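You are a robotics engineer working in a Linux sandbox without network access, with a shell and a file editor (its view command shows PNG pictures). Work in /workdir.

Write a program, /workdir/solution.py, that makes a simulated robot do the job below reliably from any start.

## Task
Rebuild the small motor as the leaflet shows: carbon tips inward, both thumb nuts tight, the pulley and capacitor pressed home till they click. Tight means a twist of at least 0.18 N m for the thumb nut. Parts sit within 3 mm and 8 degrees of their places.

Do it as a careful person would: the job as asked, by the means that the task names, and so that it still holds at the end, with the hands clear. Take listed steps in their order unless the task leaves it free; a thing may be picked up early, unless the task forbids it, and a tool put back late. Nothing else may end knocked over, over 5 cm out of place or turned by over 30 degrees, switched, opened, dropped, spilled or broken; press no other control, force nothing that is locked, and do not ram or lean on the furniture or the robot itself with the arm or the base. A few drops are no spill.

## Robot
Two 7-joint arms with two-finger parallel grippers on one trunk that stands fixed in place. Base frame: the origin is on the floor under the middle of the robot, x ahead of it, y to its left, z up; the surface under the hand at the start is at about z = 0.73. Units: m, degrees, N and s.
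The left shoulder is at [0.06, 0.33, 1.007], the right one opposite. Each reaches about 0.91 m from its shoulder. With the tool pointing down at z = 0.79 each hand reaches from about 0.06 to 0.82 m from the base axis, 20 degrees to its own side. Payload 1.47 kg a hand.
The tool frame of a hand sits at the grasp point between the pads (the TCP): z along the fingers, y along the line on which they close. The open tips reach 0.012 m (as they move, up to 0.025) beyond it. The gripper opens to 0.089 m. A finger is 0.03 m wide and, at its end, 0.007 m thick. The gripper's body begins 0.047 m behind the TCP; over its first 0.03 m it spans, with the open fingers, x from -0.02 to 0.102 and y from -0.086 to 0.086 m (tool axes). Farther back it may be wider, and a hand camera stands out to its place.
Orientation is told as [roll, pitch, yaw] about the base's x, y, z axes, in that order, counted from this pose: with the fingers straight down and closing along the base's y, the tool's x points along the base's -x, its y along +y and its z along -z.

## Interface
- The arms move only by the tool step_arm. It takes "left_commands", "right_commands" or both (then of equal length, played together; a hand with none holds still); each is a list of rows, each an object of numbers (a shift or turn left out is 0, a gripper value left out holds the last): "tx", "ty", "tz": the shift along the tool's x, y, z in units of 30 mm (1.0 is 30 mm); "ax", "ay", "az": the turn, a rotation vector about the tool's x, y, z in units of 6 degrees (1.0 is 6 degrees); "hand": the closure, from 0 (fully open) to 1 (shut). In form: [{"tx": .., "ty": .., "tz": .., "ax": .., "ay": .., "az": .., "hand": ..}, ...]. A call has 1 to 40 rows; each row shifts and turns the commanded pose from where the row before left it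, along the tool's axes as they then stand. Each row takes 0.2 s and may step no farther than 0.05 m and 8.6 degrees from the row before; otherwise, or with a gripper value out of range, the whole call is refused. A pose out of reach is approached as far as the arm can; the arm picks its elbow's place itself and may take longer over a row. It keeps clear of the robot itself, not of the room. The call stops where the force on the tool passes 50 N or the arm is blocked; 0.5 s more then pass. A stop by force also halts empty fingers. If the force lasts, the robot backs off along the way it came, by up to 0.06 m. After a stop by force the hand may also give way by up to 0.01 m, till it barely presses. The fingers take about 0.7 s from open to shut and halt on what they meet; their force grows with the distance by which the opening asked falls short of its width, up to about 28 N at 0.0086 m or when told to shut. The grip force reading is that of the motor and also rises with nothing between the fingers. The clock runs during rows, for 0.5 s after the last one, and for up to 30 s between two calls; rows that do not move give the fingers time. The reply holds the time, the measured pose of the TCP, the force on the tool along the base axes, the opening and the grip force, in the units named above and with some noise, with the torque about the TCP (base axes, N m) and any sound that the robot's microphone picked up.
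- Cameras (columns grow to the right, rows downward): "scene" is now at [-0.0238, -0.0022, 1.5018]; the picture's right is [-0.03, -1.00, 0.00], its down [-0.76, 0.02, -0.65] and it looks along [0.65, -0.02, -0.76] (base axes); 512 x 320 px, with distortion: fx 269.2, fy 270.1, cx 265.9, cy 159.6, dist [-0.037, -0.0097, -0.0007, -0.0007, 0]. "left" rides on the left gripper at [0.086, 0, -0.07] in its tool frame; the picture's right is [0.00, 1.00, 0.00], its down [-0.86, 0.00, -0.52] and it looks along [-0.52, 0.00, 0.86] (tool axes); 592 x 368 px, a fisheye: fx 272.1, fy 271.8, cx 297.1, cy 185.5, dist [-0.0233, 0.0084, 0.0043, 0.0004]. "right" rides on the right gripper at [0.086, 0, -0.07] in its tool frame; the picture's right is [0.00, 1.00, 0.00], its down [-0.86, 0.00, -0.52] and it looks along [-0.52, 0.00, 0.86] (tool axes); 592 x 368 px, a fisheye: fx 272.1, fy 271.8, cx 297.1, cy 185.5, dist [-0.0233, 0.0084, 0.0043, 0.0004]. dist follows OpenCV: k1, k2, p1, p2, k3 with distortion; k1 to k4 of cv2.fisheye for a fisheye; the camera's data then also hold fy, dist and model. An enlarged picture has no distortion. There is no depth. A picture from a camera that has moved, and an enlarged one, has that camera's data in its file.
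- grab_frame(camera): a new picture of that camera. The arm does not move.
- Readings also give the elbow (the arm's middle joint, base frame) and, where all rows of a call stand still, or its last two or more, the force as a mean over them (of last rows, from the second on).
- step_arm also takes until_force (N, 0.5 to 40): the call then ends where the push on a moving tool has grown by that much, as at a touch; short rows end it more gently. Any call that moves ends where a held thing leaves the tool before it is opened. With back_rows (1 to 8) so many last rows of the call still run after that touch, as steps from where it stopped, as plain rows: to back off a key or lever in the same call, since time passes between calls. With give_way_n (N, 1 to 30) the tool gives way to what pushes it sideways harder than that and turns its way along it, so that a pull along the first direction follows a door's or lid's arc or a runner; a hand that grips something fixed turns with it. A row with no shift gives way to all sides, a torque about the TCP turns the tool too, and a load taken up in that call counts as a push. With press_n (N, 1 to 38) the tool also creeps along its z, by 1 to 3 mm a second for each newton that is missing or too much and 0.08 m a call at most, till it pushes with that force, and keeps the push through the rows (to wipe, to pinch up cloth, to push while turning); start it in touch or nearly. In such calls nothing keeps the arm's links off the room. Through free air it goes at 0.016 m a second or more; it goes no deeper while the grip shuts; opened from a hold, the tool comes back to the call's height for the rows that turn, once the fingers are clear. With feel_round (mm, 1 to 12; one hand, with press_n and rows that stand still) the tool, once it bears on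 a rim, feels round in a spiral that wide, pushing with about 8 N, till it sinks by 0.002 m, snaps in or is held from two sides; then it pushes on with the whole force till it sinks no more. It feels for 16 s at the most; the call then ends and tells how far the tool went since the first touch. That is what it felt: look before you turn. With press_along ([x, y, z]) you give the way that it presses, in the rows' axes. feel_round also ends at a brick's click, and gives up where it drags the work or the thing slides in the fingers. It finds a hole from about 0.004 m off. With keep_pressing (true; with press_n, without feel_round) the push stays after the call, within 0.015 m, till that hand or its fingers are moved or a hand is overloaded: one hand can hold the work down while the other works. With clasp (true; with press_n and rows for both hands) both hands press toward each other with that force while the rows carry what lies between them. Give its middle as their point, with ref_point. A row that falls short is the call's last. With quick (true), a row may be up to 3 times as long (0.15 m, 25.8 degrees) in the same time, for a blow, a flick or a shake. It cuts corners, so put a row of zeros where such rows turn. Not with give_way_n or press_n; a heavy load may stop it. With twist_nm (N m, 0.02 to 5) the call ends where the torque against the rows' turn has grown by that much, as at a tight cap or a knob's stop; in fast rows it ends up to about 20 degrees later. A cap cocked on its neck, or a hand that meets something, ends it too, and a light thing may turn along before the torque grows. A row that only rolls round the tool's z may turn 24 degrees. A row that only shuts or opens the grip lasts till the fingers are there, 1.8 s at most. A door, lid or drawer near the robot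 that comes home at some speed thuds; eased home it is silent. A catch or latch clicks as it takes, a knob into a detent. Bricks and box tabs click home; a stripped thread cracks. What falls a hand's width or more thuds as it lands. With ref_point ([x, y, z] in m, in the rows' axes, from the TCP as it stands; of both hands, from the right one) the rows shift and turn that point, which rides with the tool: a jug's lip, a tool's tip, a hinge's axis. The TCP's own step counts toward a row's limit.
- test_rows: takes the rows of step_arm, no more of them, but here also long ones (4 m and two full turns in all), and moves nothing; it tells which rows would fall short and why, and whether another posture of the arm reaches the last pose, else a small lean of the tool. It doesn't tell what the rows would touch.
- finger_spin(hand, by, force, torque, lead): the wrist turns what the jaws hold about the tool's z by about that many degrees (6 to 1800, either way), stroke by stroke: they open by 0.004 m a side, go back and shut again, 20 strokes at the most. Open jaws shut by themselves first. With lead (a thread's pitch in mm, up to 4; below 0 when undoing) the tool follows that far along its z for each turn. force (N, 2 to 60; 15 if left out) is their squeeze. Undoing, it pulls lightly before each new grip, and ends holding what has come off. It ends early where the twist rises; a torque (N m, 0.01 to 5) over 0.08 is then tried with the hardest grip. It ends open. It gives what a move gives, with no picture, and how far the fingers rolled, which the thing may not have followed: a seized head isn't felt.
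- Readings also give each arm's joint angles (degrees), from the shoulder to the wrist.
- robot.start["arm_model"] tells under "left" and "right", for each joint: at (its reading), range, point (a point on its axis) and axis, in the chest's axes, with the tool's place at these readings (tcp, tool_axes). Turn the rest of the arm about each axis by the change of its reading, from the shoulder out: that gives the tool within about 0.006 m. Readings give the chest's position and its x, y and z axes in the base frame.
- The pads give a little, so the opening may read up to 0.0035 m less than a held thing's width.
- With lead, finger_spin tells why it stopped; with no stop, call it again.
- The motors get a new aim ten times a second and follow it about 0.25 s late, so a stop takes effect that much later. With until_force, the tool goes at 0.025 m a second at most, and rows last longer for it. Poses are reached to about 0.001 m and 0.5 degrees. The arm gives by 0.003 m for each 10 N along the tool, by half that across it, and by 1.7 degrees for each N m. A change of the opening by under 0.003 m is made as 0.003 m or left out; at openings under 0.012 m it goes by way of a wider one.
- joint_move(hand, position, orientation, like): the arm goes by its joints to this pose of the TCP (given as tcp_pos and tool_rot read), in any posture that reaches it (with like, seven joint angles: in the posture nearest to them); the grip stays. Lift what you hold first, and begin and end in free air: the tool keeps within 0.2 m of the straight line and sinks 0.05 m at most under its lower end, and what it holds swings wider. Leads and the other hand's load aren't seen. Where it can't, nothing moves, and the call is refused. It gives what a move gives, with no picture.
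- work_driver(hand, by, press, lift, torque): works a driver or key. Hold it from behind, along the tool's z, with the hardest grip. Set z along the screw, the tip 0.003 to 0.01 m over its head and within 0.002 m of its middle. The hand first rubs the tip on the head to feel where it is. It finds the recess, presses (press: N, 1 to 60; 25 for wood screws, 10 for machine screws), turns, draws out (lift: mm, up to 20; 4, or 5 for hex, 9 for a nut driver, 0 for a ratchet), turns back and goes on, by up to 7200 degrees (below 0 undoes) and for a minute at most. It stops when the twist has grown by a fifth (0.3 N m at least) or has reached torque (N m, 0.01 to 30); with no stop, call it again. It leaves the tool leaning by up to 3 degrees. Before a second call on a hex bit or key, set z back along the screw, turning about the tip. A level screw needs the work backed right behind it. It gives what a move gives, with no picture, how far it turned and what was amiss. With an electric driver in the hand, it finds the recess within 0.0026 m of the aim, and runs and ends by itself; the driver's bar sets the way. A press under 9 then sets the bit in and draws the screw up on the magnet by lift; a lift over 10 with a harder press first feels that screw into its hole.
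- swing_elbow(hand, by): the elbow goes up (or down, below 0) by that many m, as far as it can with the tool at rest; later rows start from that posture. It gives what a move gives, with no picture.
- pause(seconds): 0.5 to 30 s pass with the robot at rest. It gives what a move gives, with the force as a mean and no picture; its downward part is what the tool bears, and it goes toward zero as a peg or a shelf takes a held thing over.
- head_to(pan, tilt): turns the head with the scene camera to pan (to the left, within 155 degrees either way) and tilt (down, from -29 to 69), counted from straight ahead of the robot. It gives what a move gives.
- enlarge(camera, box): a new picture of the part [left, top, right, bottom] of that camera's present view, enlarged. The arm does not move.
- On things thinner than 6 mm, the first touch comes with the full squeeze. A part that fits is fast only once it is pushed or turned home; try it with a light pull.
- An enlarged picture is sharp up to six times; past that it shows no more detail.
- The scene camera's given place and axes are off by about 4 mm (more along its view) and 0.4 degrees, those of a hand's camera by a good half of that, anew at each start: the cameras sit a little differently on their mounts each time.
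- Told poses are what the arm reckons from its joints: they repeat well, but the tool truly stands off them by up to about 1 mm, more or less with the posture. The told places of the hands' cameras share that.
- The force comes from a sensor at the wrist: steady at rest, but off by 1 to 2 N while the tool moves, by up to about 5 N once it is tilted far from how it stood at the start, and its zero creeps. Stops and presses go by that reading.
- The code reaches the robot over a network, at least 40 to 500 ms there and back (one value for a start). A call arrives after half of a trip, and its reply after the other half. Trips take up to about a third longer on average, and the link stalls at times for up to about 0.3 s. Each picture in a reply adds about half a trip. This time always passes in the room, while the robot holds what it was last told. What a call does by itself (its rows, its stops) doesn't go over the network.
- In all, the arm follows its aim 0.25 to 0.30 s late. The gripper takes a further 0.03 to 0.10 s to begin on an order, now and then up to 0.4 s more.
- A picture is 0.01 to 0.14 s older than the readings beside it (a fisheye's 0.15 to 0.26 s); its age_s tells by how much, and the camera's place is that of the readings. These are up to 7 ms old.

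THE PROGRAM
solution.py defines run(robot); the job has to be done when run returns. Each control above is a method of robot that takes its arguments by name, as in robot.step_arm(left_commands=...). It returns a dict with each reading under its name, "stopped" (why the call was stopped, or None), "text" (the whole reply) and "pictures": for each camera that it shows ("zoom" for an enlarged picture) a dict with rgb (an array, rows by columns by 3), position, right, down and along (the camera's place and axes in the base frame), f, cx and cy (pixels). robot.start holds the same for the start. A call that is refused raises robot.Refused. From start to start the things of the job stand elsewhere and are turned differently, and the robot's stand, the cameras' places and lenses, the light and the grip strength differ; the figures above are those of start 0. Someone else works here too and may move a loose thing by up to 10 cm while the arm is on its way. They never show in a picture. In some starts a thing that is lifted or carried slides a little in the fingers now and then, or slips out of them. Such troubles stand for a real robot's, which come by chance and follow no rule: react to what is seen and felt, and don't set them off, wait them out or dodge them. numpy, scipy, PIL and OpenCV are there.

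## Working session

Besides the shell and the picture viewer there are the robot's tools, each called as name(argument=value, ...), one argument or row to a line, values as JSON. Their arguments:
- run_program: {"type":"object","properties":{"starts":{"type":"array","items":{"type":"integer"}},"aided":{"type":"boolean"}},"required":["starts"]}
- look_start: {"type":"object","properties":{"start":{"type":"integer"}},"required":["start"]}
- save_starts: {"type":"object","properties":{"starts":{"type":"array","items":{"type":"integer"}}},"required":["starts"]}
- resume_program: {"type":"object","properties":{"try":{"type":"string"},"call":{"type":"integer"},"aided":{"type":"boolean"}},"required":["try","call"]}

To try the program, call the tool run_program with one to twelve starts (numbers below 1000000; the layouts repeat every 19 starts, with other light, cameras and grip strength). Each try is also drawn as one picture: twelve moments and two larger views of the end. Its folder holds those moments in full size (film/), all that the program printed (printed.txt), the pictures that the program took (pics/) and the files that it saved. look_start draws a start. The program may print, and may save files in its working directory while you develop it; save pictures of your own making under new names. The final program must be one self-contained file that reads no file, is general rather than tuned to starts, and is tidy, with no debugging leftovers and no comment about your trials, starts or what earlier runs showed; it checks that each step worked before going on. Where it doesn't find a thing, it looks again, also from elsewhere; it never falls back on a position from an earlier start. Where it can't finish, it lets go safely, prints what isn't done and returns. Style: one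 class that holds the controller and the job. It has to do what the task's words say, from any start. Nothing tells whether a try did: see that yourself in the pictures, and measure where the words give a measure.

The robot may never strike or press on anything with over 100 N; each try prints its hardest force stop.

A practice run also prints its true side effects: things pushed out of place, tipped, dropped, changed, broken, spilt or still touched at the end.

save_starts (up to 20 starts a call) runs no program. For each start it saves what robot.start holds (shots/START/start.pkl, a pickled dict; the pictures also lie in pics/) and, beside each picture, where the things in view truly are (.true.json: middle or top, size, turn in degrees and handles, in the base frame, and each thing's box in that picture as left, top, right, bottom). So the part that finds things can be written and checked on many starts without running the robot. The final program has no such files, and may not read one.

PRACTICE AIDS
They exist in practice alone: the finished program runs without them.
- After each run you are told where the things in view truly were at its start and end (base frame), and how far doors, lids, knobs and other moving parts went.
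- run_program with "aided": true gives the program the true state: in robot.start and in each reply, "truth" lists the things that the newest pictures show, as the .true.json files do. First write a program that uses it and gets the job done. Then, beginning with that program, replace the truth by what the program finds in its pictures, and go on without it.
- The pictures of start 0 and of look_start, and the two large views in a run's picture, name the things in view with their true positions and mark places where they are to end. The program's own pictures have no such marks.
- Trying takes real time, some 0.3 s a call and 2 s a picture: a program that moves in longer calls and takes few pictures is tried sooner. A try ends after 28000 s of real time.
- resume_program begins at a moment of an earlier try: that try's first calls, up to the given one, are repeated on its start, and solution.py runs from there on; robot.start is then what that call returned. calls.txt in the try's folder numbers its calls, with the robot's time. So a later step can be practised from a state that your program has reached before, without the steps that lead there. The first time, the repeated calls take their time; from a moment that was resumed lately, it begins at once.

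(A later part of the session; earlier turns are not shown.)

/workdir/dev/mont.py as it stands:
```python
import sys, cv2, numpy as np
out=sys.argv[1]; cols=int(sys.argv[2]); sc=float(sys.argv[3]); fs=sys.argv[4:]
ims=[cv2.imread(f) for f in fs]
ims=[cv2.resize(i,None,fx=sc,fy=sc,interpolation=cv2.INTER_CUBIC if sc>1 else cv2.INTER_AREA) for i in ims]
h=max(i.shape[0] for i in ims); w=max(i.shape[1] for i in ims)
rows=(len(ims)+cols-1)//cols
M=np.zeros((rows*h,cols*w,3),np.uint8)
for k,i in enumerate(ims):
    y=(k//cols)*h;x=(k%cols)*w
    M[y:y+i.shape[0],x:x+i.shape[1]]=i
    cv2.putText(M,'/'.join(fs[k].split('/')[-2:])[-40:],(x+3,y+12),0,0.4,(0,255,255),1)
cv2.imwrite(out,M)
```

run_program(
  starts=[0,7,12,13,14,15,16,17,18],
  aided=true,
)

```text
start 0: the program ran to its end; ended at 105 s after 77 calls; force stops 0; side effects: none; picture: runs/009_start0/film.png
truly, at the start (base frame, m): ball bearing middle [0.518, 0.108, 0.734], turned -177.0 degrees; ball bearing middle [0.519, -0.193, 0.745], turned -19.0 degrees; brush plate middle [0.54, 0.32, 0.751], turned -90.0 degrees; brush holder middle [0.453, 0.243, 0.747], turned -115.0 degrees; brush holder middle [0.617, 0.294, 0.747], turned -164.0 degrees; spacer sleeve middle [0.653, 0.414, 0.736], turned 0.0 degrees; spacer sleeve middle [0.469, 0.279, 0.754], turned 172.0 degrees; spacer sleeve middle [0.475, -0.157, 0.754], turned -131.0 degrees; spacer sleeve middle [0.561, -0.147, 0.754], turned -105.0 degrees; small stator middle [0.721, 0.29, 0.762], turned -169.0 degrees; wound rotor middle [0.739, -0.289, 0.8], turned -25.0 degrees; cooling fan middle [0.664, -0.344, 0.748], turned -91.0 degrees; bearing bracket middle [0.563, -0.304, 0.753], turned 91.0 degrees; washer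 middle [0.529, -0.241, 0.748], turned -91.0 degrees; washer middle [0.528, -0.291, 0.748], turned -91.0 degrees; thumb nut middle [0.469, -0.231, 0.747], turned 105.0 degrees
truly, at the end (base frame, m): ball bearing middle [0.518, 0.108, 0.734], turned -177.0 degrees; ball bearing middle [0.519, -0.193, 0.745], turned -19.0 degrees; brush plate middle [0.54, 0.32, 0.751], turned -90.0 degrees; brush holder middle [0.453, 0.243, 0.747], turned -115.0 degrees; brush holder middle [0.617, 0.294, 0.747], turned -164.0 degrees; spacer sleeve middle [0.653, 0.414, 0.736], turned 0.0 degrees; spacer sleeve middle [0.469, 0.279, 0.754], turned 172.0 degrees; spacer sleeve middle [0.475, -0.157, 0.754], turned -131.0 degrees; spacer sleeve middle [0.561, -0.147, 0.754], turned -105.0 degrees; small stator middle [0.721, 0.29, 0.762], turned -169.0 degrees; wound rotor middle [0.739, -0.289, 0.8], turned -25.0 degrees; cooling fan middle [0.664, -0.344, 0.748], turned -91.0 degrees; bearing bracket middle [0.563, -0.304, 0.753], turned 91.0 degrees; washer middle [0.529, -0.241, 0.748], turned -91.0 degrees; washer middle [0.528, -0.291, 0.748], turned -91.0 degrees; thumb nut middle [0.469, -0.231, 0.747], turned 105.0 degrees

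start 7: the program ran to its end; ended at 17 s after 14 calls; force stops 0; side effects: none; picture: runs/009_start7/film.png
truly, at the start (base frame, m): ball bearing middle [0.631, 0.246, 0.743], turned 155.0 degrees; ball bearing middle [0.599, -0.054, 0.743], turned -176.0 degrees; brush plate middle [0.59, 0.42, 0.751], turned -90.0 degrees; brush holder middle [0.515, 0.221, 0.744], turned -157.0 degrees; brush holder middle [0.588, 0.323, 0.747], turned -66.0 degrees; spacer sleeve middle [0.68, 0.212, 0.745], turned -177.0 degrees; spacer sleeve middle [0.494, 0.323, 0.745], turned 131.0 degrees; spacer sleeve middle [0.677, -0.111, 0.754], turned -40.0 degrees; spacer sleeve middle [0.673, -0.037, 0.754], turned 176.0 degrees; small stator middle [0.777, 0.419, 0.762], turned -123.0 degrees; wound rotor middle [0.864, -0.117, 0.749], turned -89.0 degrees; cooling fan middle [0.728, -0.235, 0.748], turned -92.0 degrees; bearing bracket middle [0.649, -0.197, 0.753], turned -92.0 degrees; washer middle [0.595, -0.13, 0.748], turned -92.0 degrees; washer middle [0.593, -0.179, 0.748], turned -92.0 degrees; thumb nut middle [0.52, -0.144, 0.747], turned 31.0 degrees
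truly, at the end (base frame, m): ball bearing middle [0.631, 0.246, 0.743], turned 155.0 degrees; ball bearing middle [0.599, -0.054, 0.743], turned -176.0 degrees; brush plate middle [0.59, 0.42, 0.751], turned -90.0 degrees; brush holder middle [0.515, 0.221, 0.744], turned -157.0 degrees; brush holder middle [0.588, 0.323, 0.747], turned -66.0 degrees; spacer sleeve middle [0.68, 0.212, 0.745], turned -177.0 degrees; spacer sleeve middle [0.494, 0.323, 0.745], turned 131.0 degrees; spacer sleeve middle [0.677, -0.111, 0.754], turned -40.0 degrees; spacer sleeve middle [0.673, -0.037, 0.754], turned 176.0 degrees; small stator middle [0.777, 0.419, 0.762], turned -123.0 degrees; wound rotor middle [0.864, -0.117, 0.749], turned -89.0 degrees; cooling fan middle [0.728, -0.235, 0.748], turned -92.0 degrees; bearing bracket middle [0.649, -0.197, 0.753], turned -92.0 degrees; washer middle [0.595, -0.13, 0.748], turned -92.0 degrees; washer middle [0.593, -0.179, 0.748], turned -92.0 degrees; thumb nut middle [0.52, -0.144, 0.747], turned 31.0 degrees
SHORT rotl1 [-0.01846974 -0.03887587  0.04863084]

start 12: the program ran to its end; ended at 5 s after 6 calls; force stops 0; side effects: none; picture: runs/009_start12/film.png
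truly, at the start (base frame, m): ball bearing middle [0.559, 0.204, 0.734], turned -19.0 degrees; ball bearing middle [0.522, -0.073, 0.743], turned -19.0 degrees; brush plate middle [0.567, 0.423, 0.751], turned -89.0 degrees; brush holder middle [0.667, 0.363, 0.747], turned 43.0 degrees; brush holder middle [0.487, 0.238, 0.747], turned -12.0 degrees; spacer sleeve middle [0.488, 0.362, 0.754], turned -56.0 degrees; spacer sleeve middle [0.604, 0.211, 0.745], turned -70.0 degrees; spacer sleeve middle [0.555, -0.178, 0.754], turned 178.0 degrees; spacer sleeve middle [0.699, -0.081, 0.754], turned 65.0 degrees; small stator middle [0.711, 0.465, 0.762], turned 95.0 degrees; wound rotor middle [0.767, -0.303, 0.8], turned 10.0 degrees; cooling fan middle [0.73, -0.235, 0.748], turned -90.0 degrees; bearing bracket middle [0.643, -0.161, 0.752], turned -102.0 degrees; washer middle [0.593, -0.135, 0.748], turned -90.0 degrees; washer middle [0.593, -0.185, 0.748], turned -90.0 degrees; thumb nut middle [0.547, -0.135, 0.747], turned -90.0 degrees
truly, at the end (base frame, m): ball bearing middle [0.559, 0.204, 0.734], turned -19.0 degrees; ball bearing middle [0.522, -0.073, 0.743], turned -19.0 degrees; brush plate middle [0.567, 0.423, 0.751], turned -89.0 degrees; brush holder middle [0.667, 0.363, 0.747], turned 43.0 degrees; brush holder middle [0.487, 0.238, 0.747], turned -12.0 degrees; spacer sleeve middle [0.488, 0.362, 0.754], turned -56.0 degrees; spacer sleeve middle [0.604, 0.211, 0.745], turned -70.0 degrees; spacer sleeve middle [0.555, -0.178, 0.754], turned 178.0 degrees; spacer sleeve middle [0.699, -0.081, 0.754], turned 65.0 degrees; small stator middle [0.711, 0.465, 0.762], turned 95.0 degrees; wound rotor middle [0.767, -0.303, 0.8], turned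 10.0 degrees; cooling fan middle [0.73, -0.235, 0.748], turned -90.0 degrees; bearing bracket middle [0.643, -0.161, 0.752], turned -102.0 degrees; washer middle [0.593, -0.135, 0.748], turned -90.0 degrees; washer middle [0.593, -0.185, 0.748], turned -90.0 degrees; thumb nut middle [0.547, -0.135, 0.747], turned -90.0 degrees

start 13: the program ran to its end; ended at 6 s after 6 calls; force stops 0; side effects: none; picture: runs/009_start13/film.png
truly, at the start (base frame, m): ball bearing middle [0.635, 0.187, 0.743], turned -177.0 degrees; ball bearing middle [0.52, -0.22, 0.746], turned -90.0 degrees; brush plate middle [0.54, 0.27, 0.751], turned -90.0 degrees; brush holder middle [0.473, 0.064, 0.738], turned 124.0 degrees; brush holder middle [0.459, 0.245, 0.747], turned 12.0 degrees; spacer sleeve middle [0.595, 0.086, 0.754], turned 6.0 degrees; spacer sleeve middle [0.46, 0.144, 0.754], turned -43.0 degrees; spacer sleeve middle [0.602, -0.235, 0.754], turned -176.0 degrees; spacer sleeve middle [0.527, -0.161, 0.736], turned -8.0 degrees; small stator middle [0.722, 0.248, 0.762], turned 103.0 degrees; wound rotor middle [0.692, -0.454, 0.8], turned -7.0 degrees; cooling fan middle [0.68, -0.385, 0.748], turned -90.0 degrees; bearing bracket middle [0.61, -0.316, 0.753], turned 96.0 degrees; washer middle [0.543, -0.285, 0.748], turned -90.0 degrees; washer middle [0.543, -0.335, 0.748], turned -90.0 degrees; thumb nut middle [0.478, -0.321, 0.747], turned 108.0 degrees
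truly, at the end (base frame, m): ball bearing middle [0.635, 0.187, 0.743], turned -177.0 degrees; ball bearing middle [0.52, -0.22, 0.746], turned -90.0 degrees; brush plate middle [0.54, 0.27, 0.751], turned -90.0 degrees; brush holder middle [0.473, 0.064, 0.738], turned 124.0 degrees; brush holder middle [0.459, 0.245, 0.747], turned 12.0 degrees; spacer sleeve middle [0.595, 0.086, 0.754], turned 6.0 degrees; spacer sleeve middle [0.46, 0.144, 0.754], turned -43.0 degrees; spacer sleeve middle [0.602, -0.235, 0.754], turned -176.0 degrees; spacer sleeve middle [0.527, -0.161, 0.736], turned -8.0 degrees; small stator middle [0.722, 0.248, 0.762], turned 103.0 degrees; wound rotor middle [0.692, -0.454, 0.8], turned -7.0 degrees; cooling fan middle [0.68, -0.385, 0.748], turned -90.0 degrees; bearing bracket middle [0.61, -0.316, 0.753], turned 96.0 degrees; washer middle [0.543, -0.285, 0.748], turned -90.0 degrees; washer middle [0.543, -0.335, 0.748], turned -90.0 degrees; thumb nut middle [0.478, -0.321, 0.747], turned 108.0 degrees

start 14: the program ran to its end; ended at 6 s after 6 calls; force stops 0; side effects: none; picture: runs/009_start14/film.png
truly, at the start (base frame, m): ball bearing middle [0.698, 0.216, 0.743], turned 180.0 degrees; ball bearing middle [0.607, -0.176, 0.743], turned -29.0 degrees; brush plate middle [0.587, 0.307, 0.751], turned -90.0 degrees; brush holder middle [0.652, 0.399, 0.738], turned 91.0 degrees; brush holder middle [0.521, 0.21, 0.747], turned 75.0 degrees; spacer sleeve middle [0.504, 0.17, 0.754], turned 146.0 degrees; spacer sleeve middle [0.67, 0.119, 0.754], turned 54.0 degrees; spacer sleeve middle [0.511, -0.2, 0.754], turned -157.0 degrees; spacer sleeve middle [0.562, -0.408, 0.745], turned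 -163.0 degrees; small stator middle [0.753, 0.428, 0.753], turned -95.0 degrees; wound rotor middle [0.813, -0.271, 0.8], turned 177.0 degrees; cooling fan middle [0.728, -0.332, 0.748], turned -90.0 degrees; bearing bracket middle [0.648, -0.298, 0.753], turned -90.0 degrees; washer middle [0.591, -0.233, 0.748], turned -90.0 degrees; washer middle [0.591, -0.283, 0.748], turned -90.0 degrees; thumb nut middle [0.523, -0.161, 0.747], turned 11.0 degrees
truly, at the end (base frame, m): ball bearing middle [0.698, 0.216, 0.743], turned 180.0 degrees; ball bearing middle [0.607, -0.176, 0.743], turned -29.0 degrees; brush plate middle [0.587, 0.307, 0.751], turned -90.0 degrees; brush holder middle [0.652, 0.399, 0.738], turned 91.0 degrees; brush holder middle [0.521, 0.21, 0.747], turned 75.0 degrees; spacer sleeve middle [0.504, 0.17, 0.754], turned 146.0 degrees; spacer sleeve middle [0.67, 0.119, 0.754], turned 54.0 degrees; spacer sleeve middle [0.511, -0.2, 0.754], turned -157.0 degrees; spacer sleeve middle [0.562, -0.408, 0.745], turned -163.0 degrees; small stator middle [0.753, 0.428, 0.753], turned -95.0 degrees; wound rotor middle [0.813, -0.271, 0.8], turned 177.0 degrees; cooling fan middle [0.728, -0.332, 0.748], turned -90.0 degrees; bearing bracket middle [0.648, -0.298, 0.753], turned -90.0 degrees; washer middle [0.591, -0.233, 0.748], turned -90.0 degrees; washer middle [0.591, -0.283, 0.748], turned -90.0 degrees; thumb nut middle [0.523, -0.161, 0.747], turned 11.0 degrees

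start 15: the program ran to its end; ended at 6 s after 6 calls; force stops 0; side effects: none; picture: runs/009_start15/film.png
truly, at the start (base frame, m): ball bearing middle [0.418, 0.158, 0.743], turned -161.0 degrees; ball bearing middle [0.45, -0.247, 0.743], turned 95.0 degrees; brush plate middle [0.49, 0.27, 0.751], turned -90.0 degrees; brush holder middle [0.483, 0.053, 0.738], turned -76.0 degrees; brush holder middle [0.436, 0.05, 0.738], turned 3.0 degrees; spacer sleeve middle [0.557, 0.053, 0.745], turned 51.0 degrees; spacer sleeve middle [0.39, 0.223, 0.745], turned 174.0 degrees; spacer sleeve middle [0.443, -0.204, 0.754], turned 123.0 degrees; spacer sleeve middle [0.598, -0.269, 0.754], turned 117.0 degrees; small stator middle [0.763, 0.271, 0.753], turned 151.0 degrees; wound rotor middle [0.671, -0.26, 0.809], turned -66.0 degrees; cooling fan middle [0.629, -0.379, 0.748], turned -94.0 degrees; bearing bracket middle [0.552, -0.338, 0.753], turned -94.0 degrees; washer middle [0.5, -0.269, 0.748], turned -94.0 degrees; washer middle [0.496, -0.319, 0.748], turned -94.0 degrees; thumb nut middle [0.414, -0.376, 0.747], turned -150.0 degrees
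truly, at the end (base frame, m): ball bearing middle [0.418, 0.158, 0.743], turned -161.0 degrees; ball bearing middle [0.45, -0.247, 0.743], turned 95.0 degrees; brush plate middle [0.49, 0.27, 0.751], turned -90.0 degrees; brush holder middle [0.483, 0.053, 0.738], turned -76.0 degrees; brush holder middle [0.436, 0.05, 0.738], turned 3.0 degrees; spacer sleeve middle [0.557, 0.053, 0.745], turned 51.0 degrees; spacer sleeve middle [0.39, 0.223, 0.745], turned 174.0 degrees; spacer sleeve middle [0.443, -0.204, 0.754], turned 123.0 degrees; spacer sleeve middle [0.598, -0.269, 0.754], turned 117.0 degrees; small stator middle [0.763, 0.271, 0.753], turned 151.0 degrees; wound rotor middle [0.671, -0.26, 0.809], turned -66.0 degrees; cooling fan middle [0.629, -0.379, 0.748], turned -94.0 degrees; bearing bracket middle [0.552, -0.338, 0.753], turned -94.0 degrees; washer middle [0.5, -0.269, 0.748], turned -94.0 degrees; washer middle [0.496, -0.319, 0.748], turned -94.0 degrees; thumb nut middle [0.414, -0.376, 0.747], turned -150.0 degrees

start 16: the program ran to its end; ended at 5 s after 6 calls; force stops 0; side effects: none; picture: runs/009_start16/film.png
truly, at the start (base frame, m): ball bearing middle [0.387, 0.258, 0.734], turned 4.0 degrees; ball bearing middle [0.574, -0.105, 0.743], turned -179.0 degrees; brush plate middle [0.49, 0.37, 0.751], turned -90.0 degrees; brush holder middle [0.567, 0.425, 0.747], turned -171.0 degrees; brush holder middle [0.41, 0.395, 0.747], turned -161.0 degrees; spacer sleeve middle [0.559, 0.348, 0.754], turned 91.0 degrees; spacer sleeve middle [0.495, 0.466, 0.736], turned 178.0 degrees; spacer sleeve middle [0.419, -0.23, 0.754], turned 153.0 degrees; spacer sleeve middle [0.385, -0.303, 0.745],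 turned 161.0 degrees; small stator middle [0.633, 0.417, 0.762], turned -97.0 degrees; wound rotor middle [0.685, -0.118, 0.809], turned -72.0 degrees; cooling fan middle [0.636, -0.289, 0.748], turned -90.0 degrees; bearing bracket middle [0.532, -0.267, 0.754], turned -72.0 degrees; washer middle [0.499, -0.189, 0.748], turned -90.0 degrees; washer middle [0.5, -0.239, 0.75], turned -90.0 degrees; thumb nut middle [0.428, -0.118, 0.747], turned 53.0 degrees
truly, at the end (base frame, m): ball bearing middle [0.387, 0.258, 0.734], turned 4.0 degrees; ball bearing middle [0.574, -0.105, 0.743], turned -179.0 degrees; brush plate middle [0.49, 0.37, 0.751], turned -90.0 degrees; brush holder middle [0.567, 0.425, 0.747], turned -171.0 degrees; brush holder middle [0.41, 0.395, 0.747], turned -161.0 degrees; spacer sleeve middle [0.559, 0.348, 0.754], turned 91.0 degrees; spacer sleeve middle [0.495, 0.466, 0.736], turned 178.0 degrees; spacer sleeve middle [0.419, -0.23, 0.754], turned 153.0 degrees; spacer sleeve middle [0.385, -0.303, 0.745], turned 161.0 degrees; small stator middle [0.633, 0.417, 0.762], turned -97.0 degrees; wound rotor middle [0.685, -0.118, 0.809], turned -72.0 degrees; cooling fan middle [0.636, -0.289, 0.748], turned -90.0 degrees; bearing bracket middle [0.532, -0.267, 0.754], turned -72.0 degrees; washer middle [0.499, -0.189, 0.748], turned -90.0 degrees; washer middle [0.5, -0.239, 0.75], turned -90.0 degrees; thumb nut middle [0.428, -0.118, 0.747], turned 53.0 degrees

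start 17: the program ran to its end; ended at 5 s after 6 calls; force stops 0; side effects: none; picture: runs/009_start17/film.png
truly, at the start (base frame, m): ball bearing middle [0.406, 0.288, 0.743], turned 29.0 degrees; ball bearing middle [0.552, -0.092, 0.743], turned -98.0 degrees; brush plate middle [0.461, 0.444, 0.751], turned -89.0 degrees; brush holder middle [0.386, 0.437, 0.747], turned -34.0 degrees; brush holder middle [0.563, 0.284, 0.747], turned -116.0 degrees; spacer sleeve middle [0.576, 0.213, 0.745], turned 159.0 degrees; spacer sleeve middle [0.532, 0.447, 0.754], turned -129.0 degrees; spacer sleeve middle [0.507, -0.112, 0.754], turned 83.0 degrees; spacer sleeve middle [0.449, -0.303, 0.754], turned 167.0 degrees; small stator middle [0.641, 0.47, 0.762], turned -148.0 degrees; wound rotor middle [0.639, -0.102, 0.809], turned 47.0 degrees; cooling fan middle [0.644, -0.263, 0.748], turned -86.0 degrees; bearing bracket middle [0.557, -0.208, 0.753], turned 87.0 degrees; washer middle [0.499, -0.175, 0.748], turned -86.0 degrees; washer middle [0.503, -0.224, 0.748], turned -86.0 degrees; thumb nut middle [0.449, -0.16, 0.747], turned -115.0 degrees
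truly, at the end (base frame, m): ball bearing middle [0.406, 0.288, 0.743], turned 29.0 degrees; ball bearing middle [0.552, -0.092, 0.743], turned -98.0 degrees; brush plate middle [0.461, 0.444, 0.751], turned -89.0 degrees; brush holder middle [0.386, 0.437, 0.747], turned -34.0 degrees; brush holder middle [0.563, 0.284, 0.747], turned -116.0 degrees; spacer sleeve middle [0.576, 0.213, 0.745], turned 159.0 degrees; spacer sleeve middle [0.532, 0.447, 0.754], turned -129.0 degrees; spacer sleeve middle [0.507, -0.112, 0.754], turned 83.0 degrees; spacer sleeve middle [0.449, -0.303, 0.754], turned 167.0 degrees; small stator middle [0.641, 0.47, 0.762], turned -148.0 degrees; wound rotor middle [0.639, -0.102, 0.809], turned 47.0 degrees; cooling fan middle [0.644, -0.263, 0.748], turned -86.0 degrees; bearing bracket middle [0.557, -0.208, 0.753], turned 87.0 degrees; washer middle [0.499, -0.175, 0.748], turned -86.0 degrees; washer middle [0.503, -0.224, 0.748], turned -86.0 degrees; thumb nut middle [0.449, -0.16, 0.747], turned -115.0 degrees

start 18: the program ran to its end; ended at 6 s after 6 calls; force stops 0; side effects: none; picture: runs/009_start18/film.png
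truly, at the start (base frame, m): ball bearing middle [0.726, 0.388, 0.743], turned -13.0 degrees; ball bearing middle [0.582, -0.043, 0.743], turned 148.0 degrees; brush plate middle [0.64, 0.47, 0.751], turned -90.0 degrees; brush holder middle [0.63, 0.254, 0.738], turned -154.0 degrees; brush holder middle [0.749, 0.491, 0.747], turned 28.0 degrees; spacer sleeve middle [0.676, 0.263, 0.745], turned 69.0 degrees; spacer sleeve middle [0.582, 0.358, 0.754], turned -46.0 degrees; spacer sleeve middle [0.676, -0.036, 0.754], turned -81.0 degrees; spacer sleeve middle [0.673, 0.026, 0.736], turned -173.0 degrees; small stator middle [0.848, 0.504, 0.759], turned -171.0 degrees; wound rotor middle [0.761, -0.025, 0.809], turned 76.0 degrees; cooling fan middle [0.795, -0.184, 0.748], turned -81.0 degrees; bearing bracket middle [0.695, -0.141, 0.751], turned -102.0 degrees; washer middle [0.644, -0.107, 0.748], turned -81.0 degrees; washer middle [0.652, -0.156, 0.748], turned -81.0 degrees; thumb nut middle [0.599, -0.114, 0.747], turned -81.0 degrees
truly, at the end (base frame, m): ball bearing middle [0.726, 0.388, 0.743], turned -13.0 degrees; ball bearing middle [0.582, -0.043, 0.743], turned 148.0 degrees; brush plate middle [0.64, 0.47, 0.751], turned -90.0 degrees; brush holder middle [0.63, 0.254, 0.738], turned -154.0 degrees; brush holder middle [0.749, 0.491, 0.747], turned 28.0 degrees; spacer sleeve middle [0.676, 0.263, 0.745], turned 69.0 degrees; spacer sleeve middle [0.582, 0.358, 0.754], turned -46.0 degrees; spacer sleeve middle [0.676, -0.036, 0.754], turned -81.0 degrees; spacer sleeve middle [0.673, 0.026, 0.736], turned -173.0 degrees; small stator middle [0.848, 0.504, 0.759], turned -171.0 degrees; wound rotor middle [0.761, -0.025, 0.809],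 turned 76.0 degrees; cooling fan middle [0.795, -0.184, 0.748], turned -81.0 degrees; bearing bracket middle [0.695, -0.141, 0.751], turned -102.0 degrees; washer middle [0.644, -0.107, 0.748], turned -81.0 degrees; washer middle [0.652, -0.156, 0.748], turned -81.0 degrees; thumb nut middle [0.599, -0.114, 0.747], turned -81.0 degrees
```

```bash
cd /workdir
d=runs/009_start0; python3 dev/mont.py /tmp/m.png 4 0.65 $d/studtip.png $d/clip.png $d/seat.png $d/stat1.png $d/cap0.png $d/cap1.png $d/hold3.png $d/plate3.png $d/rot0.png runs/009_start7/rotl0.png $d/pul0.png $d/nut0.png $d/brk0.png $d/fan0.png $d/base1.png $d/base3.png
fs=""; for s in 12 13 14 15 16 17 18; do fs="$fs runs/009_start$s/zL.png runs/009_start$s/zR.png"; done; python3 dev/mont.py /tmp/m2.png 4 0.8 $fs runs/004_start6/zR.png runs/004_start8/zR.png
```

```text
(no output)
```

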